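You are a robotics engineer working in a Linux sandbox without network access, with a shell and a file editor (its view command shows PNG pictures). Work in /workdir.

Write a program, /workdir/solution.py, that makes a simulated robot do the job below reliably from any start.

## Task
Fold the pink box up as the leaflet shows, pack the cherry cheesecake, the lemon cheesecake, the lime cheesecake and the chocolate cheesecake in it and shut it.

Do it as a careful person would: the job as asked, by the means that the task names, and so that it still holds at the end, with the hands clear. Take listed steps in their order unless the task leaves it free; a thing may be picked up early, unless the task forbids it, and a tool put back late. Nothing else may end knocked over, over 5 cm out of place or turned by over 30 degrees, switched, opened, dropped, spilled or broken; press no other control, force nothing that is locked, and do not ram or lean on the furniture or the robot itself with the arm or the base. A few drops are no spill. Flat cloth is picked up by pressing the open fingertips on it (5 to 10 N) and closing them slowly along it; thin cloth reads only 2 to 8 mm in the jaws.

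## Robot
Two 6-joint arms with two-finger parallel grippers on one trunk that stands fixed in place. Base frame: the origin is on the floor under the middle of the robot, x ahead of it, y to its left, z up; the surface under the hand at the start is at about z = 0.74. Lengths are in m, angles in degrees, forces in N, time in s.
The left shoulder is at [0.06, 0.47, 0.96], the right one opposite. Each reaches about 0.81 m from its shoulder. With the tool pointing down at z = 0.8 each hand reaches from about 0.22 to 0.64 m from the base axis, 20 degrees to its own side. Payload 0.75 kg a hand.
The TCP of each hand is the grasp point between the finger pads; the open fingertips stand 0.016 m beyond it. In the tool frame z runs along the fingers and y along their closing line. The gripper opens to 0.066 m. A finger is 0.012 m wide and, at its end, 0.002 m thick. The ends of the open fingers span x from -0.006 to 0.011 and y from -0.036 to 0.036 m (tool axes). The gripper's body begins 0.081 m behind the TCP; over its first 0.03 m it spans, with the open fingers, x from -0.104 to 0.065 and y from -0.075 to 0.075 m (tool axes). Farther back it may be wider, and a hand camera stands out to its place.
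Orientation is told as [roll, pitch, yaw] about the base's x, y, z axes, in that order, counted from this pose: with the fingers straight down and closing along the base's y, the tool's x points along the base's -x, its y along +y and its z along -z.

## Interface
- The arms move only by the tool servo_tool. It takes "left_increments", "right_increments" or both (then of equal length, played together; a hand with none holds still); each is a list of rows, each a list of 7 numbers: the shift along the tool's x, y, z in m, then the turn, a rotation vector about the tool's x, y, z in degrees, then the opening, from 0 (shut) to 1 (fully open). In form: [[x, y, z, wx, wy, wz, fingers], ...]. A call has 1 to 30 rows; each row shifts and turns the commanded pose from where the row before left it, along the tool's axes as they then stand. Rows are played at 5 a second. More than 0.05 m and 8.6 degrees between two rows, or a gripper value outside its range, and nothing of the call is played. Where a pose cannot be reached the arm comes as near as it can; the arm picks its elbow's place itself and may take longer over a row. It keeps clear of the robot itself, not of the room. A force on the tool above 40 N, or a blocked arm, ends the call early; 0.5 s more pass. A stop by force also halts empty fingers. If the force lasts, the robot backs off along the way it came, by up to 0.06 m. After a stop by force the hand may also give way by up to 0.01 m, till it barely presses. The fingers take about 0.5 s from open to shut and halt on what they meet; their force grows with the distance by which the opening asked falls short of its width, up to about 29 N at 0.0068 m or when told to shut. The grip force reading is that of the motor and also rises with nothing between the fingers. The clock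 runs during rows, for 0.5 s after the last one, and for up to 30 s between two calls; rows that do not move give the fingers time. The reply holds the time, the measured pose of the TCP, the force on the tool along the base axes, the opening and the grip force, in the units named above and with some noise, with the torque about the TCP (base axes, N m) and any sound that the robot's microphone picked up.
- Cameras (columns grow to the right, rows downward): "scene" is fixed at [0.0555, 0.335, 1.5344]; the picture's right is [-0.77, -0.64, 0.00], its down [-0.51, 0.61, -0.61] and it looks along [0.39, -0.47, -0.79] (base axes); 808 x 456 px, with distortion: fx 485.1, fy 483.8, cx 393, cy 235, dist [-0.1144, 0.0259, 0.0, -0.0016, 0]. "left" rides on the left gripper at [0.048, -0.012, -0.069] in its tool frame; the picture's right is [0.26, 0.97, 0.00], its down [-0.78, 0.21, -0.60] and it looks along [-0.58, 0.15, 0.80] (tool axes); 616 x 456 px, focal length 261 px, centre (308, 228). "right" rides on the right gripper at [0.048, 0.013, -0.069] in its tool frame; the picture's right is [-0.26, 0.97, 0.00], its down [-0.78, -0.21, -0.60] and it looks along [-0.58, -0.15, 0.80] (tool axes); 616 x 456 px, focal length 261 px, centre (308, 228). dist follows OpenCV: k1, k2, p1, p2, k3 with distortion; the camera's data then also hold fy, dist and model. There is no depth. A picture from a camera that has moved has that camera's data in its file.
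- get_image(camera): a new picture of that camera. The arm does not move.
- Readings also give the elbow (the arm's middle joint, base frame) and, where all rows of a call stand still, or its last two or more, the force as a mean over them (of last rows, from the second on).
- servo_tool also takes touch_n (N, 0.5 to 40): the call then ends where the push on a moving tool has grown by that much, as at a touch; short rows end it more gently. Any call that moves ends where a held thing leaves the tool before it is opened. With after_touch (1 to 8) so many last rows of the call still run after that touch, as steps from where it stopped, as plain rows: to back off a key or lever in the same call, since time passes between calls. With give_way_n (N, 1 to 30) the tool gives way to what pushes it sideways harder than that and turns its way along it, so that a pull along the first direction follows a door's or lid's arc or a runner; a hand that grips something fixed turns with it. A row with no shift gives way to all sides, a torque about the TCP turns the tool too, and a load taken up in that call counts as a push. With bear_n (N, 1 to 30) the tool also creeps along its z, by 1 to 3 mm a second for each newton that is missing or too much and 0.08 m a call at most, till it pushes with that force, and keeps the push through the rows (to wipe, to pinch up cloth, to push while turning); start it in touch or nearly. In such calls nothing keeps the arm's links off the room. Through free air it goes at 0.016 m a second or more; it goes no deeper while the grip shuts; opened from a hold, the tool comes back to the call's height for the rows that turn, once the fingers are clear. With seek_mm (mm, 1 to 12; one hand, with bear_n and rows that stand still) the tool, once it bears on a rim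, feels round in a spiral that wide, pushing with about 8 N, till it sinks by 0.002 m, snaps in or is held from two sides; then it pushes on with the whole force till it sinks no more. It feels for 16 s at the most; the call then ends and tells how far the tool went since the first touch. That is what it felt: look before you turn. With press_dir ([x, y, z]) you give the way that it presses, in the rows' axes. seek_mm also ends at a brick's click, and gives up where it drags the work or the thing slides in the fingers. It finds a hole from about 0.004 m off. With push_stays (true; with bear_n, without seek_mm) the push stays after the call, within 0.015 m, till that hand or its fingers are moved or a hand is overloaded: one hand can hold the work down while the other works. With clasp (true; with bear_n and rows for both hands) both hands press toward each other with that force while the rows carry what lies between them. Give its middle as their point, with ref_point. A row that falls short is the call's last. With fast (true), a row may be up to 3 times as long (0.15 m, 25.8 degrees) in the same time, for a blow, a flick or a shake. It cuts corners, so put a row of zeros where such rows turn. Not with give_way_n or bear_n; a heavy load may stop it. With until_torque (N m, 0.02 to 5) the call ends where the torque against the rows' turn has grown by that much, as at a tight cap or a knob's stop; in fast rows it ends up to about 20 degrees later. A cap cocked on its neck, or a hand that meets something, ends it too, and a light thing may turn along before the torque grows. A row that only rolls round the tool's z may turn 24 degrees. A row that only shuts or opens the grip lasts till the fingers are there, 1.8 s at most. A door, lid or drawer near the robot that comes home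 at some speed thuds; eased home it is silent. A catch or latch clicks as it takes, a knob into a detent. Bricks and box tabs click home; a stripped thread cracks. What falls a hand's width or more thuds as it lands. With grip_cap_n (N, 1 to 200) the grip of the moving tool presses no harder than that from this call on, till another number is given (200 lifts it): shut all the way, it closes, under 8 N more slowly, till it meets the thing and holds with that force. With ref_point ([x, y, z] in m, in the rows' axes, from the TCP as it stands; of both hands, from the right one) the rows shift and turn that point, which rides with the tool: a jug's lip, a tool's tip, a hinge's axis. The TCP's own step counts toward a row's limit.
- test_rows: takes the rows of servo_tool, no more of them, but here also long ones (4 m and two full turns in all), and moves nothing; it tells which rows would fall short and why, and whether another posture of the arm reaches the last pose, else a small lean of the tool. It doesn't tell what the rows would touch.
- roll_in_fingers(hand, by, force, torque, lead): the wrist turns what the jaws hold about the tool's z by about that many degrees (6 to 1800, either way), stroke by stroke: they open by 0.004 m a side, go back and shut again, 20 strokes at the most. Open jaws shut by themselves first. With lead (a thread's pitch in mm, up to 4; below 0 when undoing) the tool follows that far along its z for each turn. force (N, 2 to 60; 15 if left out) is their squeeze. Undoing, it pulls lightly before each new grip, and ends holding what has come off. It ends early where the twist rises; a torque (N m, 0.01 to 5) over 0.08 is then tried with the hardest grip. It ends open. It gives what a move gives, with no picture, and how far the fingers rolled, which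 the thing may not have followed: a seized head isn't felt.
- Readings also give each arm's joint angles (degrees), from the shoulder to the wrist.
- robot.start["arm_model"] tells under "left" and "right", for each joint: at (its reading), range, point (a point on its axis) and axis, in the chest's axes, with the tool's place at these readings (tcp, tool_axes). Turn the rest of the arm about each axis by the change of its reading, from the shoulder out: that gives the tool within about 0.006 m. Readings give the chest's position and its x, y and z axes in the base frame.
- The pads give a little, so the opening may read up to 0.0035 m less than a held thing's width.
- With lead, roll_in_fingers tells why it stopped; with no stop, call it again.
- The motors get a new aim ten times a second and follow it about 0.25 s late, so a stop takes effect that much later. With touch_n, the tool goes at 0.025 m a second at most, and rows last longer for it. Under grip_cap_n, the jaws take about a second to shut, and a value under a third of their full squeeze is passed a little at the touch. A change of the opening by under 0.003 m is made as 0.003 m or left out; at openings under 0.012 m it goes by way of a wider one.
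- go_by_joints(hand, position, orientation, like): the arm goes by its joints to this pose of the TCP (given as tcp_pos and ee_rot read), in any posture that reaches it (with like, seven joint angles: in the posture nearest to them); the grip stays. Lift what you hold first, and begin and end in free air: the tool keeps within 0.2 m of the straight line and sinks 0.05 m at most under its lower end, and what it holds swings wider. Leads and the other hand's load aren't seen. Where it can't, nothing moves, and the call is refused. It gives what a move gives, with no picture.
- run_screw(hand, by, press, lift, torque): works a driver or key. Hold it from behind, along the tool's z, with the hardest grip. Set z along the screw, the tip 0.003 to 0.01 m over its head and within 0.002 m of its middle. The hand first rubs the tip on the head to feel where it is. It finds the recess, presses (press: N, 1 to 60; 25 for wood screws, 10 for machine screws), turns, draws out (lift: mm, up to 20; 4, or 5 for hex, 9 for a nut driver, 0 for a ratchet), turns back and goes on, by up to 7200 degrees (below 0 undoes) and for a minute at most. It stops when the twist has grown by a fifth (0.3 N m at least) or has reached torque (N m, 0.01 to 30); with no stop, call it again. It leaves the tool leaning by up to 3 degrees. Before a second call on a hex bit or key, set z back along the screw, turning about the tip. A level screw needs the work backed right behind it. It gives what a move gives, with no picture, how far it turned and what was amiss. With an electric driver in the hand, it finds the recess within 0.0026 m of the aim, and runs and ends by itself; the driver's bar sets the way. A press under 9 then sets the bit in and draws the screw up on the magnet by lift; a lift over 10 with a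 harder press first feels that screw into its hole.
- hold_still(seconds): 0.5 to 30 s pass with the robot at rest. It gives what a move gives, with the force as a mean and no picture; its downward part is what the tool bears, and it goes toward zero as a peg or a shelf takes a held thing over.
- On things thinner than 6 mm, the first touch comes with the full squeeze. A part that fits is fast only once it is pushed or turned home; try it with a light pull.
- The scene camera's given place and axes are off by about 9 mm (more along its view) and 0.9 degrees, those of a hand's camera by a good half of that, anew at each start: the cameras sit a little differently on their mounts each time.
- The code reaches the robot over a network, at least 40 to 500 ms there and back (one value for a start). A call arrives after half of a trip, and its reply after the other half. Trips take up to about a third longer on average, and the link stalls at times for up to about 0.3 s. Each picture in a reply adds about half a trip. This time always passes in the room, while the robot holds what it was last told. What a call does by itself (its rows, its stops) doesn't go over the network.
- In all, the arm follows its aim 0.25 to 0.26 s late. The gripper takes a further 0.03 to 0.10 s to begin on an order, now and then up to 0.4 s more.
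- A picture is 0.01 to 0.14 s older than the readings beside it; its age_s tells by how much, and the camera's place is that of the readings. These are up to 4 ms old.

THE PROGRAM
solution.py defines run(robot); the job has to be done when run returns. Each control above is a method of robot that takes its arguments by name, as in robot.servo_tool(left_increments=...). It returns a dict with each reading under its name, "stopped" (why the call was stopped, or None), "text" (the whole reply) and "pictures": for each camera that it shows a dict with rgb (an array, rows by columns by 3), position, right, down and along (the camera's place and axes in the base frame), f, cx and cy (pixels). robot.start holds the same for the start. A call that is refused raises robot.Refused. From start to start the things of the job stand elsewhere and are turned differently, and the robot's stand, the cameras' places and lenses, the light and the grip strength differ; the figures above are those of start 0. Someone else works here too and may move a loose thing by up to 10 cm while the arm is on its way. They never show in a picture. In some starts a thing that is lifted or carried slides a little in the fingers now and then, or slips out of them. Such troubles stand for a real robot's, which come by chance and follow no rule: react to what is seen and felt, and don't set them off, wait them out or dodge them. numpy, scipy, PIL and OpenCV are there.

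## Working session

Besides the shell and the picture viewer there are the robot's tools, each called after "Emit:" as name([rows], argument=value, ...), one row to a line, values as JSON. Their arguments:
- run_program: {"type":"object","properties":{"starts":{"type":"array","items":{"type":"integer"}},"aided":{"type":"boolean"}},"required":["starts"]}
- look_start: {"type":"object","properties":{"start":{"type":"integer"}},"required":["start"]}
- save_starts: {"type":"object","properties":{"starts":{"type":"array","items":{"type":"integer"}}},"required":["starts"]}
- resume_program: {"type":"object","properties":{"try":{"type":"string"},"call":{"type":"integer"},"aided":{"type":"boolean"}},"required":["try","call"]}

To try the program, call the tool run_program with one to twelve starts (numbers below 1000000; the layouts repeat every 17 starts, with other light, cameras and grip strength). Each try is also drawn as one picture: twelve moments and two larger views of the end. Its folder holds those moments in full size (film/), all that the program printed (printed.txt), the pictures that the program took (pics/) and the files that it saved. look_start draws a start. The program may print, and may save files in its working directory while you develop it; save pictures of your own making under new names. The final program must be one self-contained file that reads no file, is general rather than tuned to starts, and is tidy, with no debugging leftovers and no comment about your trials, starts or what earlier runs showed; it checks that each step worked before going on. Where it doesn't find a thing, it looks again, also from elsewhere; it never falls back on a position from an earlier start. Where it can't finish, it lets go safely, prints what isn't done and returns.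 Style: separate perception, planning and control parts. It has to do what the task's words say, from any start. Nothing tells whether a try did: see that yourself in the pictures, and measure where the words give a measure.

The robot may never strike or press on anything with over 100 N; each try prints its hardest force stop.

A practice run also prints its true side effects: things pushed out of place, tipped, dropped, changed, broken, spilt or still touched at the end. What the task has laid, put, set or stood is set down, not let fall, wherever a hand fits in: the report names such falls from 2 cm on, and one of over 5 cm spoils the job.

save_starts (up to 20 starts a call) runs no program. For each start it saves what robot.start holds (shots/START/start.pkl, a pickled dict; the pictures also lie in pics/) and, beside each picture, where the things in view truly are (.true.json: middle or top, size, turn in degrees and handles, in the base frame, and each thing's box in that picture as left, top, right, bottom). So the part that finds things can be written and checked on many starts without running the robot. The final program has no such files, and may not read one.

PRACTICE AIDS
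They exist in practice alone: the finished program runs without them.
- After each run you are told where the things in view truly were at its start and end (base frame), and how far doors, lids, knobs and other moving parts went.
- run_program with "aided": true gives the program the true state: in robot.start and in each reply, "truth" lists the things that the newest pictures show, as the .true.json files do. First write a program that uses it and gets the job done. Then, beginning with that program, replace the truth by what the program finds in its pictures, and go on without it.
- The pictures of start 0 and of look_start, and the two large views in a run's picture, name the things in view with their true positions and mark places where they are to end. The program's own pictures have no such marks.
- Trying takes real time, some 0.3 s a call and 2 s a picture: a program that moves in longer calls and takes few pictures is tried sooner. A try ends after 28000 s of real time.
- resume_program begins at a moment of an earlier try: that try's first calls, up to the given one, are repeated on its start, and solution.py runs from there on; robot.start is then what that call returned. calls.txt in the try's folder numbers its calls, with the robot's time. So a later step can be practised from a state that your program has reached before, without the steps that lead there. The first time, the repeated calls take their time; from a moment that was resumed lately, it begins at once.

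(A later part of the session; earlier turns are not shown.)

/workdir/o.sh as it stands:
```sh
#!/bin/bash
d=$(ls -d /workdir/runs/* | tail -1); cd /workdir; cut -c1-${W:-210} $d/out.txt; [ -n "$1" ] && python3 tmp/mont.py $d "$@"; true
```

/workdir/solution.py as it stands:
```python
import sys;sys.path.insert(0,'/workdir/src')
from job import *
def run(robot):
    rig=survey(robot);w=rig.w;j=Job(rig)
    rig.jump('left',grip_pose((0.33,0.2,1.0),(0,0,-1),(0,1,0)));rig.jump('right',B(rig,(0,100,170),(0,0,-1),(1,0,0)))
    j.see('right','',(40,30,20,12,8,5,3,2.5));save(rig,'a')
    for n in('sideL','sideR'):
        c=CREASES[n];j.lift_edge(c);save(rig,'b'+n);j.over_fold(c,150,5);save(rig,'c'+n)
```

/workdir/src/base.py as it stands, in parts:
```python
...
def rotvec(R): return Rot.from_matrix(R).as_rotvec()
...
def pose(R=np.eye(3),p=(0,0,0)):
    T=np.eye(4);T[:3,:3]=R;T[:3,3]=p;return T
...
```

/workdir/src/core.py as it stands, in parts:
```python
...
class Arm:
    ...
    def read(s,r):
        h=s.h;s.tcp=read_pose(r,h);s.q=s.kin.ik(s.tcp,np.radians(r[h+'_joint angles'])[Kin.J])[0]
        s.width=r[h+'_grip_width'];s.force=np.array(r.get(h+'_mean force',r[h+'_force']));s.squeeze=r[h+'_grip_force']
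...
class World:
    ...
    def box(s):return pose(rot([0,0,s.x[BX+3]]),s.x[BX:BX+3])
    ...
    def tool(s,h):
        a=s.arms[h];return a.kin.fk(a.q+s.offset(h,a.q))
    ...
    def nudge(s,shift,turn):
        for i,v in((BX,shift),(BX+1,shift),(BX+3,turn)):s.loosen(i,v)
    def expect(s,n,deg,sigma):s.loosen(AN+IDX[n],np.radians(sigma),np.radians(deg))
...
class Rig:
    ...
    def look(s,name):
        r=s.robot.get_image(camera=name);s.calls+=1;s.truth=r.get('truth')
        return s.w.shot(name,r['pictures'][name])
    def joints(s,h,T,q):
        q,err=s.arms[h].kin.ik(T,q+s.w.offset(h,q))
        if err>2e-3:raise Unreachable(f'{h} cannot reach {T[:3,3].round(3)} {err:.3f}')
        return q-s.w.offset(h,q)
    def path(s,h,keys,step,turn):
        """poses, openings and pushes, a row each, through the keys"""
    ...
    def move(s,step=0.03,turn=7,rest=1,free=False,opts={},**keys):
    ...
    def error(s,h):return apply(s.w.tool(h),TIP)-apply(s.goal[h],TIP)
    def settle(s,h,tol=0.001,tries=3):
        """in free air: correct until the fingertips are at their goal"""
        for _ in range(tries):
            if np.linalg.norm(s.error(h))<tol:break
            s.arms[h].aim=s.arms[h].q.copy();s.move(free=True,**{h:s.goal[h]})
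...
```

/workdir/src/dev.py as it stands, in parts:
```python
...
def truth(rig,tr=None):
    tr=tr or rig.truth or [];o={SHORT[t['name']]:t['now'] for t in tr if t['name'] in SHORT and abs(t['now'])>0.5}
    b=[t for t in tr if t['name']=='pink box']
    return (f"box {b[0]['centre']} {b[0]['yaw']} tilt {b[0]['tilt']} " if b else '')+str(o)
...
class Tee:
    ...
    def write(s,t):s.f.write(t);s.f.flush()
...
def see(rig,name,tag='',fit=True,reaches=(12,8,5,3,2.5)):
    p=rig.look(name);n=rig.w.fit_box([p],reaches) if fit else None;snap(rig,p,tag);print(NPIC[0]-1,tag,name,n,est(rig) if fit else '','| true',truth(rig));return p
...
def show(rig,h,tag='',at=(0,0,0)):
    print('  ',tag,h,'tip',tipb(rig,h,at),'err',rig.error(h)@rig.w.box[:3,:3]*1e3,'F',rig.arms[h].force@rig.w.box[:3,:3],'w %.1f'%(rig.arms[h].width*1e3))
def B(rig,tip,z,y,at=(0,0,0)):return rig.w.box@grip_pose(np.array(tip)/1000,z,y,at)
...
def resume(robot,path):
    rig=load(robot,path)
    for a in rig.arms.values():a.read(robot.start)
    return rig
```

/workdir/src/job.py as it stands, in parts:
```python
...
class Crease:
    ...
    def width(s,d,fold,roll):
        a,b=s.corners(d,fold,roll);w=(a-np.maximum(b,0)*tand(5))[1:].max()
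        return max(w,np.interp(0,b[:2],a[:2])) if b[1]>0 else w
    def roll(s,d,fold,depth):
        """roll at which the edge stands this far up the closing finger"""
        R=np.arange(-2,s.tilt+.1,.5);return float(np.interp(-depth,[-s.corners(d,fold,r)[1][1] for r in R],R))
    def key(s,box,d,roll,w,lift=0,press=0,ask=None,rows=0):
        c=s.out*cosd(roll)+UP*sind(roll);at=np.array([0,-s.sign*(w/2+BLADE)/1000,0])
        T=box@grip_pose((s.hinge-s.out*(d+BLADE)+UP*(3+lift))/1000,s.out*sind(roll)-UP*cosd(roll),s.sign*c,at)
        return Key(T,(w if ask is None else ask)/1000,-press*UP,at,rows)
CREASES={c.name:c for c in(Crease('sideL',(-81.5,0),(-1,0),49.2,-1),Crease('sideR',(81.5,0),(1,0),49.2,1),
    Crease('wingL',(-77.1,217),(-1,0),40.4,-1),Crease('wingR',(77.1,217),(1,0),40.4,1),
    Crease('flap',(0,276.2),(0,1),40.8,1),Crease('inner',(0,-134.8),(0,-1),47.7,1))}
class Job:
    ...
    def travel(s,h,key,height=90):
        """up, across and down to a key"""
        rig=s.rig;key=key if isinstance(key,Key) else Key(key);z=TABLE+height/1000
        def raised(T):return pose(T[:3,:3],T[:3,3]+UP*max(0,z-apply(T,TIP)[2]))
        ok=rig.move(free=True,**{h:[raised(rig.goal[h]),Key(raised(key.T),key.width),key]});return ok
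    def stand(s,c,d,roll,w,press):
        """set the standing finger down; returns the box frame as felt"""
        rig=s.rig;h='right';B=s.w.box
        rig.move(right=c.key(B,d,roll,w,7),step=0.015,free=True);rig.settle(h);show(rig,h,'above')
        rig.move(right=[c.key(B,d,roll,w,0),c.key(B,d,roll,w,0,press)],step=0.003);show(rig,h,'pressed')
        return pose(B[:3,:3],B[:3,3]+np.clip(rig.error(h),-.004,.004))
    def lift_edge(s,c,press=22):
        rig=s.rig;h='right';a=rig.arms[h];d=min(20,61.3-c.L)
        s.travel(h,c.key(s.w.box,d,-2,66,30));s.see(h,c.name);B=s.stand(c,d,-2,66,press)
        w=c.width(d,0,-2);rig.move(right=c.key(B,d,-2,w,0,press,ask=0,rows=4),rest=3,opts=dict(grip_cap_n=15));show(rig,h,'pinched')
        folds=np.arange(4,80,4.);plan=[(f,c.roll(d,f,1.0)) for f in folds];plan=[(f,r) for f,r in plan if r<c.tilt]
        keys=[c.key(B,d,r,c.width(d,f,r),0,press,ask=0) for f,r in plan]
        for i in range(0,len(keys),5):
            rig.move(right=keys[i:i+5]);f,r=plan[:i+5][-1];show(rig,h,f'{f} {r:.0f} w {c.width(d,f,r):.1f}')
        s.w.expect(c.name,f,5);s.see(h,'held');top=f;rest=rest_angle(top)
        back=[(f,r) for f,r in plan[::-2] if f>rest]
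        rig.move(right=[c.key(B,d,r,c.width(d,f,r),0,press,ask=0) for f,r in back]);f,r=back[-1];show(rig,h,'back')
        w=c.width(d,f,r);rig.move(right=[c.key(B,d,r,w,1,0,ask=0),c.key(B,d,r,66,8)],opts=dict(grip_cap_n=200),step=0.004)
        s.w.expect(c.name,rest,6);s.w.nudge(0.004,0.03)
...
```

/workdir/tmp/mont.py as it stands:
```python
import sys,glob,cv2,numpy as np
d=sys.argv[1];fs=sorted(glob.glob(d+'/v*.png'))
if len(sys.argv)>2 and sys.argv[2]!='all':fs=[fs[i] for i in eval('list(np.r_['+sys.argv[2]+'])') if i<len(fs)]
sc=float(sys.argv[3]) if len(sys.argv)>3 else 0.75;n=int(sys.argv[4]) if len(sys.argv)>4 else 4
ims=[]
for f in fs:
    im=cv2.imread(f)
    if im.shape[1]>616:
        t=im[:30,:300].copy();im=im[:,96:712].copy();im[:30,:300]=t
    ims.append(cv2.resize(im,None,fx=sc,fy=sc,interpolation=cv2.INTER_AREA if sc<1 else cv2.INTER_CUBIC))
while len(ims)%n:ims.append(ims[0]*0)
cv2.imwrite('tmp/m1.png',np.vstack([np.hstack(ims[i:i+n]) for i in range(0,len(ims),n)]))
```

```bash
cd /workdir; ./o.sh all 0.6 4
```

```text
fingers 0.9868421052631579
est [0.4384, -0.1788] 191.6 {}
(443, 482) est [0.411, -0.1757] 191.8 {}
0  right (203, 235) est [0.4093, -0.1758] 191.7 {} | true box [0.416, -0.178, 0.741] -168.0 tilt 0 {}
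saved a call 3
1 sideL right (96, 106) est [0.4082, -0.1754] 191.7 {} | true box [0.416, -0.178, 0.741] -168.0 tilt 0 {}
   above right tip [-103.1    0.4    9.2] err [-0.7  0.4  0.4] F [-8.3 -3.1 -3.3] w 66.0
   pressed right tip [-101.3    1.3    1.1] err [ 1.1  1.3 -0.7] F [-1.4 -0.9 31.5] w 66.0
   pinched right tip [-99.6   1.2   2.1] err [-0.6 -0.2  0.9] F [-9.7 -5.2 14.9] w 62.7
   20.0 12 w 60.3 right tip [-98.5   2.1   9.9] err [-0.7  0.7  1. ] F [-9.9 -3.8 16.4] w 61.7
   40.0 28 w 58.1 right tip [-86.5   3.7  10. ] err [ 7.3  2.4 -6.7] F [ 1.7 -0.6  7. ] w 25.1
   60.0 44 w 54.8 right tip [-79.    6.7   3.9] err [  8.3   5.4 -18.8] F [-4.6 -0.9  6. ] w 0.0
2 held right (1, 14) est [0.4079, -0.1749] 191.6 {'sideL': 62.6} | true box [0.424, -0.178, 0.741] -169.0 tilt 0 {'sideL': 7.4}
   back right tip [-86.2   5.6   2. ] err [  8.7   3.9 -13.3] F [11.4  4.6 20.6] w 0.0
saved bsideL call 17
3 sideL right (103, 108) est [0.4128, -0.1737] 191.3 {'sideL': 7.9} | true box [0.424, -0.178, 0.741] -168.0 tilt 0 {'sideL': 7.4}
   above right tip [-101.2    1.     9.9] err [-0.6  1.  -0.1] F [-6.5 -1.8 -1.8] w 66.0
   pressed right tip [-101.1    1.2    1.5] err [-0.5  1.2 -1.5] F [ 0.7  1.5 26.6] w 65.9
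d 13.884286427586147 [[8, 0, 62], [17, 7, 62], [27, 14, 61], [36, 22, 60], [41, 26, 59], [50, 33, 58], [59, 40, 56], [60, 40, 56], [71, 45, 52], [79, 45, 49], [85, 45, 45], [90, 45, 42], [95, 45, 39], [100, 45,
   36 22 w 59.9 sq 6.2 right tip [-96.6   3.3  14. ] err [-0.8  2.1  0.7] F [-7.3 -2.8 14.4] w 61.0
box [0.424, -0.178, 0.741] -168.0 tilt 0 {'sideL': 36.6}
   60 40 w 55.7 sq 1.5 right tip [-90.6   4.2  20.8] err [-1.6  2.9  0.1] F [-8.5 -3.5 10.6] w 54.9
box [0.423, -0.178, 0.741] -168.0 tilt 0 {'sideL': 58.1}
   90 45 w 42.0 sq 0.0 right tip [-84.5   5.5  16.5] err [-2.1  4.2 -1.1] F [-3.6  0.3 20.3] w 40.4
box [0.414, -0.183, 0.741] -167.0 tilt 0 {'sideL': 26.3}
   109 45 w 28.1 sq 0.2 right tip [-79.8   5.3  11.5] err [-2.2  4.1 -1.2] F [-6.7  0.4 17.4] w 26.4
box [0.414, -0.183, 0.741] -167.0 tilt 0 {'sideL': 26.3}
   126 45 w 14.4 sq 0.1 right tip [-74.5   5.5   6.5] err [-1.8  4.3 -1.4] F [-8.1 -1.9 16.9] w 12.1
box [0.414, -0.183, 0.741] -167.0 tilt 0 {'sideL': 26.3}
   145 45 w 7.6 sq 0.1 right tip [-71.9   5.7   3.4] err [-1.6  4.4 -2.1] F [-3.7  0.7 20.4] w 3.4
box [0.414, -0.183, 0.741] -167.0 tilt 0 {'sideL': 26.3}
   back right tip [-79.8   5.4  13.3] err [ 0.3  4.2 -1.8] F [ 1.9  3.  13.8] w 32.1
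4 done right (31, 77) est [0.4138, -0.1743] 192.8 {'sideL': 70.3} | true box [0.41, -0.185, 0.741] -166.0 tilt 0 {'sideL': 26.3}
saved csideL call 40
5 sideR right (34, 108) est [0.4153, -0.1794] 193.3 {'sideL': 70.6} | true box [0.41, -0.185, 0.741] -166.0 tilt 0 {'sideL': 26.3}
   above right tip [102.4   0.5   9.1] err [0.  0.5 0.3] F [-0.8  0.1  1.6] w 65.8
  ! 74.7 ['stopped in row 8 (right hand): the force on the tool passed its limit at 42 N (the readings are from after the stop); the commanded pose is now the measured one']
   pressed right tip [103.2   1.1   3.5] err [0. 0. 0.] F [-1.2 -1.6  5.2] w 65.8
   pinched right tip [108.1   2.6   2.5] err [8.1 2.6 0.7] F [ 8.7  2.2 21.4] w 12.7
   20.0 12 w 60.3 right tip [107.9   5.    3.1] err [ 9.1  5.  -6.6] F [4.5 1.  1.6] w 0.0
   40.0 28 w 58.1 right tip [100.7   4.8   8.4] err [ 5.8  4.8 -9.1] F [5.3 3.1 1.6] w 0.0
   60.0 44 w 54.8 right tip [92.1  4.5 13.1] err [  3.6   4.5 -10.3] F [6.9 3.1 2.1] w 0.0
6 held right (0, 9) est [0.4153, -0.1794] 193.3 {'sideR': 60.0, 'sideL': 70.6} | true box [0.419, -0.185, 0.742] -166.0 tilt 0 {'fearR': 0.6, 'bearR': 0.9, 'sideL': 26.2}
   back right tip [101.4   4.5   8.6] err [ 5.5  4.5 -7.4] F [-6.4 -3.5 -3.4] w 0.0
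saved bsideR call 53
7 sideR right (81, 111) est [0.4133, -0.182] 193.1 {'sideR': 24.8, 'sideL': 70.5} | true box [0.419, -0.185, 0.742] -166.0 tilt 0 {'fearR': 0.6, 'bearR': 0.9, 'sideL': 26.2}
   above right tip [96.   0.1 11.5] err [0.2 0.1 1.5] F [0.5 1.  1.2] w 66.0
   pressed right tip [96.8 -0.3  2.2] err [ 1.1 -0.3 -0.8] F [-1.1 -1.  22.6] w 66.0
d 18.776425269540105 [[25, 0, 62], [35, 7, 61], [45, 14, 59], [55, 21, 57], [59, 24, 56], [70, 31, 53], [71, 32, 52], [81, 39, 49], [82, 40, 49], [91, 45, 45], [96, 45, 42], [101, 45, 38], [105, 45, 35], [110, 
   55 21 w 56.8 sq 0.1 right tip [90.2 -1.2 12.3] err [-0.  -0.9 -0.6] F [ 3.   0.9 20.7] w 53.8
box [0.419, -0.185, 0.741] -166.0 tilt 0 {'fearR': 0.6, 'bearR': 0.9, 'sideL': 26.2}
   81 39 w 49.1 sq 0.0 right tip [83.6 -1.3 18.8] err [ 1.2 -1.  -0. ] F [ 4.6  0.3 22.6] w 47.6
box [0.418, -0.185, 0.741] -166.0 tilt 0 {'fearR': 0.6, 'bearR': 0.9, 'sideL': 26.2}
   101 45 w 38.5 sq 0.0 right tip [79.1 -1.1 15.2] err [ 2.2 -0.8 -1.9] F [ 6.1  3.1 21.5] w 33.9
box [0.416, -0.186, 0.741] -166.0 tilt 0 {'fearR': 0.6, 'bearR': 0.9, 'sideL': 26.2}
   118 45 w 24.5 sq 0.1 right tip [75.4 -0.5  9.9] err [ 3.4 -0.2 -2.1] F [ 8.6  1.7 23.2] w 18.6
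box [0.414, -0.187, 0.741] -166.0 tilt 0 {'fearR': 0.6, 'bearR': 0.9, 'sideL': 26.2}
   143 45 w 10.9 sq 0.0 right tip [72.1 -0.3  5.9] err [ 4.9 -0.  -1.4] F [11.9  5.1 26.7] w 7.4
box [0.414, -0.187, 0.741] -166.0 tilt 0 {'fearR': 0.6, 'bearR': 0.9, 'sideL': 26.1}
  ! 120.2 ['stopped in row 3 (right hand): the force on the tool passed its limit at 40 N (the readings are from after the stop); the commanded pose is now the measured one']
   back right tip [73.6 -1.5 11.8] err [0. 0. 0.] F [3.3 0.8 9. ] w 22.9
8 done right (40, 92) est [0.4148, -0.182] 193.0 {'sideR': 80.7, 'sideL': 70.5} | true box [0.424, -0.183, 0.741] -166.0 tilt 0 {'sideR': 1.3, 'fearR': 0.6, 'bearR': 0.9, 'sideL': 25.9}
saved csideR call 74
```

View /workdir/tmp/m1.png

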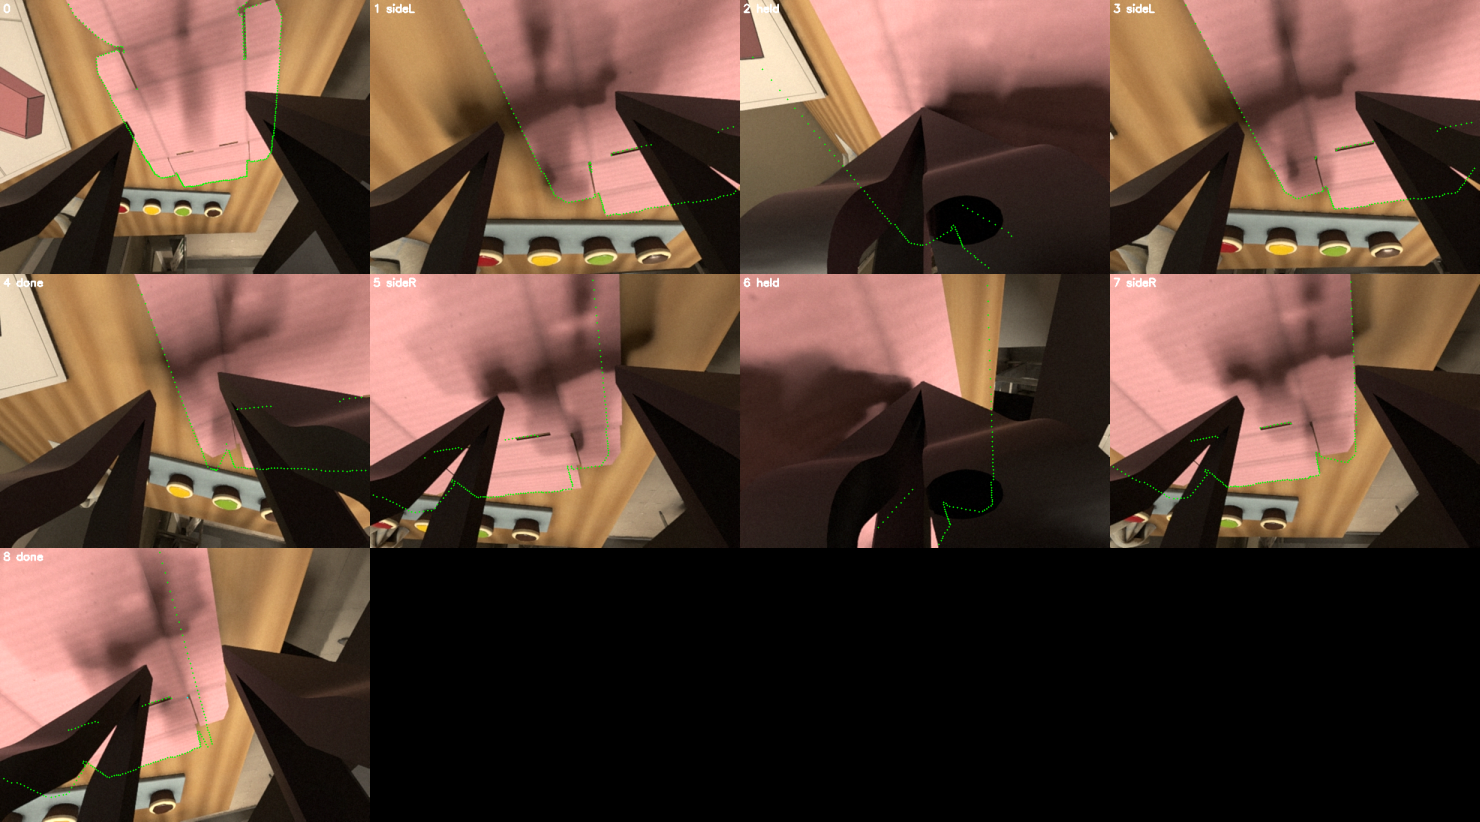

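```bash
cd /workdir; cut -c1-400 runs/018_start4/calls.txt | head -12; grep -l "grip_cap_n" runs/*/solution.py; cat runs/010_start16/solution.py | head -40
```

```text
1 2.8 s go_by_joints
2 5.0 s go_by_joints
3 5.0 s get_image
4 7.9 s servo_tool
5 8.0 s get_image
6 9.3 s servo_tool
7 10.3 s servo_tool
8 11.2 s servo_tool
9 12.2 s servo_tool
10 14.4 s servo_tool
11 16.4 s servo_tool
12 18.3 s servo_tool
runs/011_start16/solution.py
runs/012_start16/solution.py
runs/013_start16/solution.py
runs/015_start16/solution.py
import sys;sys.path.insert(0,'/workdir/src')
from dev import *
def run(robot):
    rig=load(robot,'/workdir/runs/007_start16/a.pkl');w=rig.w
    zl=(0,sind(45),-cosd(45));yl=(-1,0,0);atl=(0.005,0,0)
    al=10;zr=(-sind(al),0,-cosd(al));yr=(1,0,0);at=(0,0.033,0);Y=15
    rig.move(left=B(rig,(0,-60,-25),zl,yl,atl),step=0.004,rest=2,free=False);show(rig,'left','',atl)
    for z in(10,5,3,2.7):
        rig.move(right=B(rig,(138,Y,z),zr,yr,at),step=0.003,rest=2,free=z>4);show(rig,'right',z,at)
    print(gaps(rig,'right',rig.goal['right']))
    for x in(135,132,130,126,122):
        rig.move(right=B(rig,(x,Y,2.7),zr,yr,at),step=0.002,rest=2,free=False);show(rig,'right',x,at)
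    see(rig,'right',fit=False)
    for a in(4,8,12,16,20,25,32,40,50,60,75,90):
        r=40
        rig.move(right=B(rig,(81.5+r*cosd(a),Y,2+r*sind(a)),zr,yr,at),step=0.003,rest=2,free=False);show(rig,'right',a,at)
        see(rig,'right',str(a),fit=False)
    save(rig,'b')
    rig.move(right=B(rig,(140,Y,50),zr,yr,at),step=0.01);see(rig,'right',fit=False)
    robot.hold_still(seconds=10);see(rig,'right',fit=False);show(rig,'left','',atl)
```

```bash
cd /workdir; for k in 012 013; do cat runs/${k}_start16/solution.py | tail -22; cut -c1-150 runs/${k}_start16/out.txt | head -24; done
```

```text
    rig.move(left=[B(rig,(0,-55,30),zl,yl,atl),B(rig,(100,-170,60),(0,sind(30),-cosd(30)),yl,atl)])
    Y=15
    def P(a,z,wd=0.052,x=78):return B(rig,(x,Y,z),(sind(a),0,-cosd(a)),(cosd(a),0,sind(a)),(0,-wd/2,0))
    at=(0,-0.026,0);g=0.056/OPEN
    rig.move(right=(P(-1,15,x=82),g));see(rig,'right');show(rig,'right','',at)
    for z in(8,5):
        rig.move(right=P(-1,z,x=82),step=0.003,rest=2,free=z>4);show(rig,'right',z,at)
    def raw(rows,tag,**o):
        rig.take(robot.servo_tool(right_increments=rows,**o));show(rig,'right',tag,at);T=inv(w.box)@w.tool('right')
        print('     sq',rig.arms['right'].squeeze,rig.last['right_wrist_torque'],'tilt %.1f'%np.degrees(np.arctan2(T[0,2],-T[2,2])),'B',tipb(rig,'right',(0,0.026,0)))
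    raw([[0]*6+[g]]*8,'bear',bear_n=15,push_stays=True)
    raw([[0]*6+[g]]*3,'still')
    see(rig,'right',fit=False)
    raw([[0]*6+[0]]*10,'shut',bear_n=15,grip_cap_n=8)
    see(rig,'right',fit=False)
    for n in(2,2,2,3,5,5,5):
        T=w.tool('right');ax=T[:3,:3].T@w.box[:3,:3]@[0,-1,0];dn=T[:3,:3].T@[0,0,-1]
        raw([[0,0,0,*(2*ax),0]]*n+[[0]*7]*2,'turn',bear_n=15,ref_point=[0.0025,-0.026,0.016],press_dir=list(dn))
        see(rig,'right',fit=False)
    raw([[0]*6+[1]]*4,'open');see(rig,'right',fit=False)
    raw([[0,0,-0.02,0,0,0,1]]*4,'up');see(rig,'right',fit=False)
    robot.hold_still(seconds=10);see(rig,'right',fit=False)
0  right (88, 110) est [0.4006, -0.1458] 185.6 {} | true box [0.398, -0.146, 0.741] -174.0 tilt 0 {}
    right tip [81.3 11.7 14.9] err [-1.1 -3.3  0. ] F [3.4 3.8 1.1] w 55.6
   8 right tip [80.3 13.   9.1] err [-1.7 -1.9  1. ] F [-1.  -1.   1.8] w 55.6
   5 right tip [80.6 13.4  5.8] err [-1.4 -1.6  0.7] F [-0.9 -1.1  1.8] w 55.6
   bear right tip [78.8 12.1  3.2] err [-3.2 -3.  -2.1] F [ 3.8  3.3 17.1] w 55.6
     sq 0.1 [0.04, -0.51, -0.05] tilt -1.7 B [130.8  11.8   1.7]
   still right tip [79.1 12.2  3.3] err [-2.9 -2.8 -2. ] F [1.5 0.5 8.5] w 56.0
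     sq 0.4 [0.14, -0.27, 0.0] tilt -1.6 B [131.1  12.2   1.8]
1  right None  | true box [0.4, -0.145, 0.741] -174.0 tilt 0 {}
   shut right tip [78.4 12.5  3.5] err [-3.6 -2.4 -1.8] F [ 0.6  1.5 11. ] w 50.8
     sq 8.4 [-0.02, -0.35, -0.02] tilt -1.6 B [130.4  12.7   2. ]
2  right None  | true box [0.398, -0.145, 0.741] -174.0 tilt 0 {}
   turn right tip [78.1 12.3  3.6] err [-4.  -2.6 -0.2] F [ 4.4  6.1 18.1] w 50.8
     sq 7.3 [-0.07, -0.54, 0.06] tilt 1.8 B [130.   12.5   5.2]
3  right None  | true box [0.398, -0.145, 0.741] -174.0 tilt 0 {'sideR': 3.8}
   turn right tip [77.7 12.1  3.5] err [-4.4 -2.9  1.5] F [ 3.6  6.  17.5] w 50.8
     sq 7.7 [-0.06, -0.64, 0.05] tilt 5.7 B [129.5  12.1   8.7]
4  right None  | true box [0.398, -0.145, 0.741] -174.0 tilt 0 {'sideR': 7.7}
   turn right tip [74.5 11.6  2.7] err [-7.9 -3.4  2.5] F [-1.4  3.2 14. ] w 36.0
     sq 1.2 [-0.02, -0.28, 0.04] tilt 9.6 B [125.8  11.7  11.4]
5  right None  | true box [0.394, -0.145, 0.741] -174.0 tilt 0 {}
   turn right tip [74.  10.6 -2.8] err [-9.  -4.5 -0.3] F [-1.9  3.1 13.2] w 0.3
     sq 0.5 [-0.09, 0.01, 0.07] tilt 15.7 B [124.   10.5  11.3]
6  right None  | true box [0.379, -0.145, 0.741] -173.0 tilt 0 {}
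    rig.move(left=[B(rig,(0,-55,30),zl,yl,atl),B(rig,(100,-170,60),(0,sind(30),-cosd(30)),yl,atl)])
    Y=15
    def P(a,z,wd=0.056,x=78):return B(rig,(x,Y,z),(sind(a),0,-cosd(a)),(cosd(a),0,sind(a)),(0,-wd/2,0))
    at=(0,-0.028,0);g=0.060/OPEN
    rig.move(right=(P(-1,15,x=79),g));see(rig,'right');show(rig,'right','',at)
    for z in(8,5):
        rig.move(right=P(-1,z,x=79),step=0.003,rest=2,free=z>4)
    def raw(rows,tag,**o):
        rig.take(robot.servo_tool(right_increments=rows,**o));show(rig,'right',tag,at);T=inv(w.box)@w.tool('right')
        print('     sq',rig.arms['right'].squeeze,rig.last['right_wrist_torque'],'tilt %.1f'%np.degrees(np.arctan2(T[0,2],-T[2,2])),'B',tipb(rig,'right',(0,0.028,0)))
    raw([[0]*6+[g]]*6,'bear',bear_n=22,push_stays=True)
    raw([[0]*6+[0]]*8,'shut',bear_n=22,grip_cap_n=16,push_stays=True)
    see(rig,'right',fit=False)
    for n in(2,2,2,2,3,5,5):
        T=w.tool('right');ax=T[:3,:3].T@w.box[:3,:3]@[0,-1,0];dn=T[:3,:3].T@[0,0,-1]
        raw([[0,0,0,*(2*ax),0]]*n,'turn',bear_n=22,ref_point=[0.0025,-0.028,0.016],press_dir=list(dn),push_stays=True)
        see(rig,'right',fit=False)
        if rig.arms['right'].width<0.045:break
    up=w.tool('right')[:3,:3].T@[0,0,1]
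    raw([[*(up*0.005),0,0,0,1]]*4,'open');see(rig,'right',fit=False)
    raw([[*(up*0.02),0,0,0,1]]*2,'up');see(rig,'right',fit=False)
    robot.hold_still(seconds=10);see(rig,'right',fit=False)
0  right (84, 106) est [0.4003, -0.1459] 185.5 {} | true box [0.398, -0.146, 0.741] -174.0 tilt 0 {}
    right tip [78.3 12.5 15.2] err [-0.8 -2.5  0.3] F [3.5 3.8 1.1] w 60.5
   bear right tip [73.6 10.9  3.5] err [-5.4 -4.4 -2. ] F [ 6.1  5.3 20.3] w 59.5
     sq 0.1 [-0.3, -0.64, -0.28] tilt -1.9 B [129.6  10.2   1.6]
   shut right tip [72.2 10.3  3.7] err [-6.9 -4.9 -1.9] F [ 4.2  4.8 23.1] w 55.3
     sq 14.9 [-0.15, -0.25, -0.17] tilt -2.2 B [128.1   9.8   1.5]
1  right None  | true box [0.4, -0.144, 0.741] -174.0 tilt 0 {}
   turn right tip [72.1 10.2  3.7] err [-6.9 -5.  -0.1] F [ 4.2  6.5 18.9] w 55.3
     sq 14.6 [-0.04, -0.66, -0.14] tilt 1.4 B [128.1   9.7   5.1]
2  right None  | true box [0.4, -0.144, 0.741] -174.0 tilt 0 {'sideR': 4.5}
   turn right tip [71.8 10.   3.8] err [-7.3 -5.3  1.9] F [ 7.1  9.1 24.1] w 54.9
     sq 13.4 [-0.2, -0.84, -0.14] tilt 5.3 B [127.6   9.5   9. ]
3  right None  | true box [0.4, -0.144, 0.741] -174.0 tilt 0 {'sideR': 8.7}
   turn right tip [71.5  9.5  3.9] err [-7.9 -5.7  4. ] F [ 7.7  8.8 24.9] w 54.9
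     sq 15.7 [-0.19, -0.75, -0.13] tilt 9.5 B [126.8   9.   13.1]
4  right None  | true box [0.4, -0.144, 0.741] -174.0 tilt 0 {'sideR': 13.5}
   turn right tip [71.2  9.2  4.1] err [-8.6 -6.   6. ] F [ 6.3 10.  24.8] w 54.6
     sq 15.2 [-0.17, -0.81, -0.11] tilt 13.2 B [125.7   8.8  16.9]
5  right None  | true box [0.4, -0.144, 0.741] -174.0 tilt 0 {'sideR': 17.9}
   turn right tip [73.1  7.9  3.7] err [-7.5 -7.   8.7] F [ 6.5  6.9 23.2] w 50.0
     sq 12.5 [-0.08, -0.51, 0.04] tilt 19.8 B [125.8   8.1  22.7]
6  right None  | true box [0.401, -0.143, 0.741] -175.0 tilt 0 {'sideR': 23.2}
   turn right tip [74.4  6.6  2.8] err [-8.2 -8.2 12.1] F [ 8.1  9.  24.6] w 46.5
     sq 14.6 [-0.07, -0.53, 0.15] tilt 29.8 B [123.1   7.   30.5]
```

```bash
cd /workdir; python3 - <<'E'
s=open('src/job.py').read()
a=s.index("    def stand(");b=s.index("    def lift_edge")
s=s[:a]+'''    def stand(s,c,d,roll,w,press):
        """set the standing finger down; returns the box frame as felt"""
        rig=s.rig;h='right';B=s.w.box
        rig.move(right=c.key(B,d,roll,w,7),step=0.015,free=True);rig.settle(h);show(rig,h,'above')
        rig.move(right=[c.key(B,d,roll,w,1),c.key(B,d,roll,w,0,5)],step=0.003);show(rig,h,'touch')
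        B=pose(B[:3,:3],B[:3,3]+np.clip(rig.error(h),-.004,.004));rig.rebase(h,c.key(B,d,roll,w).T)
        rig.move(right=c.key(B,d,roll,w,0,press));show(rig,h,'pressed')
        return B
'''+s[b:]
open('src/job.py','w').write(s)
s=open('src/core.py').read()
s=s.replace("    def settle(","""    def rebase(s,h,T):
        \"\"\"take T as the goal without counting the change as a movement of the joints\"\"\"
        a=s.arms[h];a.aim=s.joints(h,T,a.q);s.goal[h]=T
    def settle(""")
open('src/core.py','w').write(s)
s=open('src/dev.py').read()
s=s.replace("'w %.1f'%(rig.arms[h].width*1e3))","'w %.1f sq %.0f'%(rig.arms[h].width*1e3,rig.arms[h].squeeze),'rot',np.degrees(rotvec(rig.w.tool(h)[:3,:3]@rig.goal[h][:3,:3].T))@rig.w.box[:3,:3])")
open('src/dev.py','w').write(s)
E
cat > solution.py <<'E'
import sys;sys.path.insert(0,'/workdir/src')
from job import *
def run(robot):
    rig=resume(robot,'/workdir/runs/018_start4/a.pkl');w=rig.w;j=Job(rig);h='right'
    for n,r0,cap,press,fine in(('sideL',-2.8,10,18,1),('sideR',-2.8,14,20,1),('wingL',-3.3,10,18,0),('wingR',-2.8,10,18,0),('flap',-2.8,6,18,1)):
        print('=====',n,r0,cap,press);c=CREASES[n];d=min(20,61.3-c.L)
        w.nudge(0.01,0.05);j.travel(h,B(rig,(0,150,130),(0,0,-1),(1,0,0)));j.see(h)
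        j.travel(h,c.key(w.box,d,r0,66,30));j.see(h,n);Bx=j.stand(c,d,r0,66,press)
        wd=c.width(d,0,r0);rig.move(right=c.key(Bx,d,r0,wd,0,press,ask=0,rows=4),rest=3,opts=dict(grip_cap_n=cap));show(rig,h,'pinched');j.see(h,'pinched')
        plan=[(f,c.roll(d,f,2.0)) for f in np.arange(5,41,5.)]
        k=1 if fine else 8
        for i in range(0,8,k):
            rig.move(right=[c.key(Bx,d,r,c.width(d,f,r),0,press,ask=0) for f,r in plan[i:i+k]],rest=0);f,r=plan[:i+k][-1];show(rig,h,f'{f} {r:.0f} w {c.width(d,f,r):.1f}');rig.look(h);print(truth(rig))
            if rig.arms[h].width<0.04:break
        wd=c.width(d,f,r);rig.move(right=[c.key(Bx,d,r,wd,2,0,ask=0),c.key(Bx,d,r,66,15),c.key(Bx,d,r,66,60)],opts=dict(grip_cap_n=200),step=0.01)
        rig.look(h);print(truth(rig));w.expect(n,10,10)
E
```

```text
(no output)
```

Emit:
resume_program(try="018_start4", call=3, aided=true)

```text
start 4: the program crashed; ended at 98 s after 89 calls; force stops 0; side effects: none; picture: runs/019_start4/film.png
truly, at the start (base frame, m): pink box middle [0.416, -0.178, 0.741], turned -168.0 degrees; cherry cheesecake middle [0.618, 0.057, 0.762], turned 82.0 degrees; pink box inside top [0.417, -0.18, 0.743], turned -168.0 degrees; lemon cheesecake middle [0.539, 0.069, 0.762], turned 132.0 degrees; lime cheesecake middle [0.459, 0.08, 0.762], turned -178.0 degrees; chocolate cheesecake middle [0.38, 0.091, 0.762], turned -128.0 degrees; pink box right side middle [0.313, -0.2, 0.741], turned to -0.0 degrees (shut 90.0, open 0.0); pink box inner wall middle [0.383, -0.022, 0.741], turned to 0.0 degrees (shut 90.0, open 0.0); pink box right back ear middle [0.334, -0.301, 0.741], turned to 0.0 degrees (shut 90.0, open 0.0); cake board middle [0.499, 0.074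, 0.745], turned 82.0 degrees; pink box back wall middle [0.438, -0.279, 0.741], turned to -0.0 degrees (shut 90.0, open 0.0); pink box wall top middle [0.389, -0.049, 0.741], turned to -0.0 degrees (shut 90.0, open 0.0); pink box right front ear middle [0.291, -0.097, 0.741], turned to -0.0 degrees (shut 90.0, open 0.0); pink box front wall middle [0.395, -0.076, 0.741], turned to -0.0 degrees (shut 90.0, open 0.0); pink box left side middle [0.52, -0.156, 0.741], turned to -0.0 degrees (shut 90.0, open 0.0); pink box right lid wing middle [0.365, -0.399, 0.741], turned to 0.0 degrees (shut 90.0, open 0.0)
truly, at the end (base frame, m): pink box middle [0.418, -0.177, 0.742], turned -168.0 degrees; cherry cheesecake middle [0.618, 0.057, 0.762], turned 82.0 degrees; pink box inside top [0.418, -0.179, 0.743], turned -168.0 degrees; lemon cheesecake middle [0.539, 0.069, 0.762], turned 132.0 degrees; lime cheesecake middle [0.459, 0.08, 0.762], turned -178.0 degrees; chocolate cheesecake middle [0.38, 0.091, 0.762], turned -128.0 degrees; pink box back wall middle [0.439, -0.279, 0.742], turned to -0.1 degrees (shut 90.0, open 0.0); pink box lid middle [0.46, -0.375, 0.741], turned to 0.1 degrees (shut 90.0, open 0.0); pink box right lid wing middle [0.367, -0.398, 0.746], turned to 12.4 degrees (shut 90.0, open 0.0); pink box right back ear middle [0.336, -0.3, 0.746], turned to 0.2 degrees (shut 90.0, open 0.0); pink box left lid wing middle [0.554, -0.358, 0.745], turned to 12.1 degrees (shut 90.0, open 0.0); pink box left back ear middle [0.543, -0.256, 0.746], turned to -0.0 degrees (shut 90.0, open 0.0); pink box lid flap middle [0.479, -0.467, 0.742], turned to 0.4 degrees (shut 90.0, open 0.0); pink box right side middle [0.314, -0.199, 0.746], turned to 10.7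 degrees (shut 90.0, open 0.0); pink box left side middle [0.521, -0.155, 0.746], turned to 9.4 degrees (shut 90.0, open 0.0); box leaflet middle [0.72, -0.347, 0.873], turned -103.0 degrees
truly, parts that move: pink box right side turns from 90 (shut) to 0 (open) degrees: -0 at the start, -0 to 31.2 on the way, 10.7 at the end; pink box inner wall turns from 90 (shut) to 0 (open) degrees: 0 at the start, 0 to 0 on the way, -0 at the end; pink box right back ear turns from 90 (shut) to 0 (open) degrees: 0 at the start, 0 to 0.2 on the way, 0.2 at the end; pink box back wall turns from 90 (shut) to 0 (open) degrees: -0 at the start, -0.2 to 0.1 on the way, -0.1 at the end; pink box wall top turns from 90 (shut) to 0 (open) degrees: -0 at the start, -0 to -0 on the way, -0 at the end; pink box right front ear turns from 90 (shut) to 0 (open) degrees: -0 at the start, -0 to 0.1 on the way, 0.1 at the end; pink box front wall turns from 90 (shut) to 0 (open) degrees: -0 at the start, -0 to 0.2 on the way, 0.2 at the end; pink box left side turns from 90 (shut) to 0 (open) degrees: -0 at the start, -0 to 26.9 on the way, 9.4 at the end
Traceback (most recent call last):
  File "solution.py", line 8, in run
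    j.travel(h,c.key(w.box,d,r0,66,30));j.see(h,n);Bx=j.stand(c,d,r0,66,press)
    ~~~~~~~~^^^^^^^^^^^^^^^^^^^^^^^^^^^
  File "/workdir/src/job.py", line 34, in travel
    ok=rig.move(free=True,**{h:[raised(rig.goal[h]),Key(raised(key.T),key.width),key]});return ok
  File "/workdir/src/core.py", line 201, in move
    q0={h:s.arms[h].q.copy() for h in keys};R={h:s.rows(h,s.path(h,k if isinstance(k,list) else [k],step,turn)) for h,k in keys.items()}
                                                 ~~~~~~^^^^^^^^^^^^^^^^^^^^^^^^^^^^^^^^^^^^^^^^^^^^^^^^^^^^^^^^
  File "/workdir/src/core.py", line 193, in rows
    for T,g,push in path:Q.append(s.joints(h,T,Q[-1]))
                                  ~~~~~~~~^^^^^^^^^^^
  File "/workdir/src/core.py", line 177, in joints
    if err>2e-3:raise Unreachable(f'{h} cannot reach {T[:3,3].round(3)} {err:.3f}')
                ^^^^^^^^^^^^^^^^^^^^^^^^^^^^^^^^^^^^^^^^^^^^^^^^^^^^^^^^^^^^^^^^^^^
core.Unreachable: right cannot reach [ 0.5 -0.4  0.9] 0.017
```

```bash
cd /workdir; W=170 ./o.sh 2,5,8,11 0.6 4 | grep -v "^[0-9]"
```

```text
===== sideL -2.8 10 18
   above right tip [-102.6    0.2    8.1] err [-0.2  0.2 -0.2] F [-3.  -1.5 -2.4] w 66.0 sq 0 rot [-0.1  0.1 -0. ]
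   touch right tip [-102.4    1.2    1.6] err [-0.   1.2  0.3] F [ 1.2  0.6 12.5] w 65.4 sq 0 rot [0. 0. 0.]
   pressed right tip [-102.5    1.2    1.2] err [-0.1  0.  -0.4] F [ 2.3  0.2 24.3] w 65.4 sq 0 rot [-0.1  0.1  0. ]
   pinched right tip [-100.9    1.8    1.7] err [-0.8  0.6  0. ] F [-5.  -1.6  8.2] w 60.1 sq 8 rot [ 0.1  0.4 -0.1]
   5.0 -1 w 61.1 right tip [-100.8    1.4    2.9] err [-0.2  0.8 -0. ] F [-9.5 -3.5 10.3] w 59.5 sq 10 rot [-0.2  0.1  0.1]
box [0.416, -0.178, 0.741] -168.0 tilt 0 {'sideL': 2.9}
   10.0 3 w 60.9 right tip [-100.8    1.8    4.9] err [-0.4  1.3 -0.2] F [-7.9 -3.1 13.2] w 59.4 sq 10 rot [-0.1 -0.2  0. ]
box [0.416, -0.178, 0.741] -168.0 tilt 0 {'sideL': 7.4}
   15.0 7 w 60.6 right tip [-100.5    2.1    6.8] err [-0.4  1.6 -0.5] F [-8.7 -3.4 11.8] w 59.2 sq 9 rot [-0.  -0.2  0. ]
box [0.416, -0.178, 0.741] -168.0 tilt 0 {'sideL': 12.3}
   20.0 11 w 60.2 right tip [-100.2    2.4    8.7] err [-0.6  1.8 -0.7] F [-8.1 -2.9 12.2] w 58.8 sq 8 rot [-0.1 -0.1 -0. ]
box [0.416, -0.178, 0.741] -168.0 tilt 0 {'sideL': 17.2}
   25.0 15 w 59.8 right tip [-99.4   3.   11.2] err [-0.5  2.4 -0.3] F [-8.8 -3.6 12.2] w 58.4 sq 11 rot [ 0.1 -0.1 -0.1]
box [0.416, -0.178, 0.741] -168.0 tilt 0 {'sideL': 22.1}
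   30.0 19 w 59.3 right tip [-98.8   3.2  12.8] err [-0.8  2.6 -0.7] F [-8.2 -2.4 11.9] w 57.8 sq 9 rot [ 0.2 -0.2 -0.2]
box [0.416, -0.178, 0.741] -168.0 tilt 0 {'sideL': 26.9}
   35.0 23 w 58.7 right tip [-92.3   3.4  11.3] err [ 4.6  2.9 -4.1] F [ 0.1 -0.5 13. ] w 39.8 sq 0 rot [ 0.4 -0.8 -0.4]
box [0.414, -0.178, 0.741] -168.0 tilt 0 {'sideL': 9.4}
box [0.413, -0.178, 0.741] -168.0 tilt 0 {'sideL': 9.4}
===== sideR -2.8 14 20
   above right tip [102.5   0.6   7.9] err [ 0.2  0.6 -0.4] F [-2.4 -2.9 -1.5] w 66.0 sq 0 rot [-0.1 -0.1  0.2]
   touch right tip [103.4   1.2   1.8] err [1.1 1.2 0.5] F [-1.1 -0.1 15.7] w 66.0 sq 0 rot [ 0.1 -0.2  0.1]
   pressed right tip [104.    1.1   1.5] err [ 0.5 -0.1 -0.3] F [-5.8 -3.6 34.6] w 65.0 sq 0 rot [-0.1 -0.3  0.1]
   pinched right tip [103.5   1.4   1.5] err [ 2.4  0.2 -0.4] F [ 5.4  1.8 23.3] w 56.9 sq 12 rot [-0.  -0.3  0.1]
   5.0 -1 w 61.1 right tip [101.7   1.1   2.8] err [ 1.  -0.1 -0.3] F [ 4.   2.5 21.4] w 56.9 sq 12 rot [-0.3  0.1  0.2]
box [0.411, -0.179, 0.741] -168.0 tilt 0 {'sideR': 2.4, 'sideL': 9.4}
   10.0 3 w 60.9 right tip [101.9   0.9   4.8] err [ 1.3 -0.4 -0.5] F [ 3.5  1.6 19.9] w 56.8 sq 12 rot [-0.1  0.3  0.1]
box [0.411, -0.179, 0.741] -168.0 tilt 0 {'sideR': 6.8, 'sideL': 9.4}
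   15.0 7 w 60.6 right tip [101.6   0.7   6.9] err [ 1.3 -0.5 -0.6] F [ 5.1  1.7 20.8] w 56.6 sq 13 rot [-0.2 -0.2  0.2]
box [0.411, -0.179, 0.741] -168.0 tilt 0 {'sideR': 11.8, 'sideL': 9.4}
   20.0 11 w 60.2 right tip [101.3   0.6   8.7] err [ 1.6 -0.6 -0.9] F [ 4.5  2.7 20.7] w 56.2 sq 12 rot [-0.4 -0.2  0.2]
box [0.411, -0.179, 0.741] -168.0 tilt 0 {'sideR': 16.3, 'sideL': 9.4}
   25.0 15 w 59.8 right tip [100.6   0.5  10.9] err [ 1.7 -0.7 -0.8] F [ 6.3  1.8 21.9] w 55.8 sq 11 rot [-0.  -0.2  0.3]
box [0.411, -0.179, 0.741] -168.0 tilt 0 {'sideR': 21.0, 'sideL': 9.4}
   30.0 19 w 59.3 right tip [100.8   0.6  12.4] err [ 2.7 -0.6 -1.2] F [ 6.   2.6 21.7] w 54.1 sq 12 rot [-0.3 -0.3  0.1]
box [0.411, -0.179, 0.741] -168.0 tilt 0 {'sideR': 25.2, 'sideL': 9.4}
   35.0 23 w 58.7 right tip [102.6   0.6  13.9] err [ 5.5 -0.7 -1.6] F [ 9.6  2.8 22.6] w 49.1 sq 11 rot [ 0.  -1.2  0.2]
box [0.411, -0.179, 0.741] -168.0 tilt 0 {'sideR': 28.4, 'sideL': 9.4}
   40.0 27 w 58.0 right tip [103.4   0.7  14.9] err [ 7.5 -0.5 -2.5] F [11.1  3.  22.3] w 46.7 sq 12 rot [ 0.  -1.2  0.2]
box [0.411, -0.179, 0.741] -168.0 tilt 0 {'sideR': 31.2, 'sideL': 9.4}
box [0.42, -0.178, 0.741] -169.0 tilt 0 {'sideR': 10.7, 'sideL': 9.4}
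===== wingL -3.3 10 18
   above right tip [-90.3 217.8   8.4] err [-0.3  0.8  0.4] F [-0.9 -1.2  0.9] w 65.5 sq 0 rot [-0.1  0.1 -0.1]
   touch right tip [-89.4 217.9   0.6] err [ 0.6  0.9 -0.4] F [2.2 0.6 9.1] w 65.1 sq 0 rot [-0.  -0.  -0.2]
   pressed right tip [-90.8 218.2  -0.3] err [-1.4  0.3 -0.8] F [ 5.   0.5 27.9] w 63.7 sq 0 rot [-0.   0.3 -0.2]
   pinched right tip [-88.9 217.8   0.4] err [-2.2 -0.  -0.3] F [-11.3  -0.1   9.9] w 59.7 sq 8 rot [-0.   0.5 -0.2]
   40.0 22 w 56.6 right tip [-78.8 219.2  10.9] err [ 3.9  1.3 -2.7] F [-2.4  1.4 13.9] w 45.2 sq 0 rot [-0.1 -0.6 -0.2]
box [0.415, -0.179, 0.742] -169.0 tilt 0 {'wingL': 12.1, 'sideL': 9.4, 'sideR': 10.7}
box [0.417, -0.179, 0.742] -169.0 tilt 0 {'wingL': 12.1, 'sideL': 9.4, 'sideR': 10.7}
===== wingR -2.8 10 18
   above right tip [ 89.4 216.4   8.6] err [-0.7 -0.6  0.3] F [ 1.3  0.6 -2.8] w 65.7 sq 0 rot [-0.   0.1 -0.1]
   touch right tip [ 88.2 215.9   1.6] err [-1.9 -1.1  0.3] F [ 2.5 -1.6  8.9] w 65.9 sq 0 rot [-0.2  0.4  0. ]
   pressed right tip [ 88.7 215.9   0.9] err [ 0.5 -0.  -0.7] F [ 0.2  1.3 20.3] w 64.7 sq 0 rot [ 0.  -0.2  0. ]
   pinched right tip [ 88.6 215.8   0.7] err [ 3.2 -0.2 -1.1] F [ 6.6  0.5 20.4] w 57.5 sq 8 rot [-0.1 -0.6  0. ]
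   40.0 22 w 56.6 right tip [ 84.5 215.1  13.3] err [ 3.  -0.7 -1. ] F [ 8.9  0.  21.1] w 54.2 sq 10 rot [-0.3 -0.6  0. ]
box [0.416, -0.179, 0.742] -169.0 tilt 0 {'wingR': 35.3, 'wingL': 12.1, 'sideR': 10.7, 'sideL': 9.4}
box [0.418, -0.177, 0.742] -168.0 tilt 0 {'wingR': 12.4, 'wingL': 12.1, 'sideR': 10.7, 'sideL': 9.4}
===== flap -2.8 6 18
```

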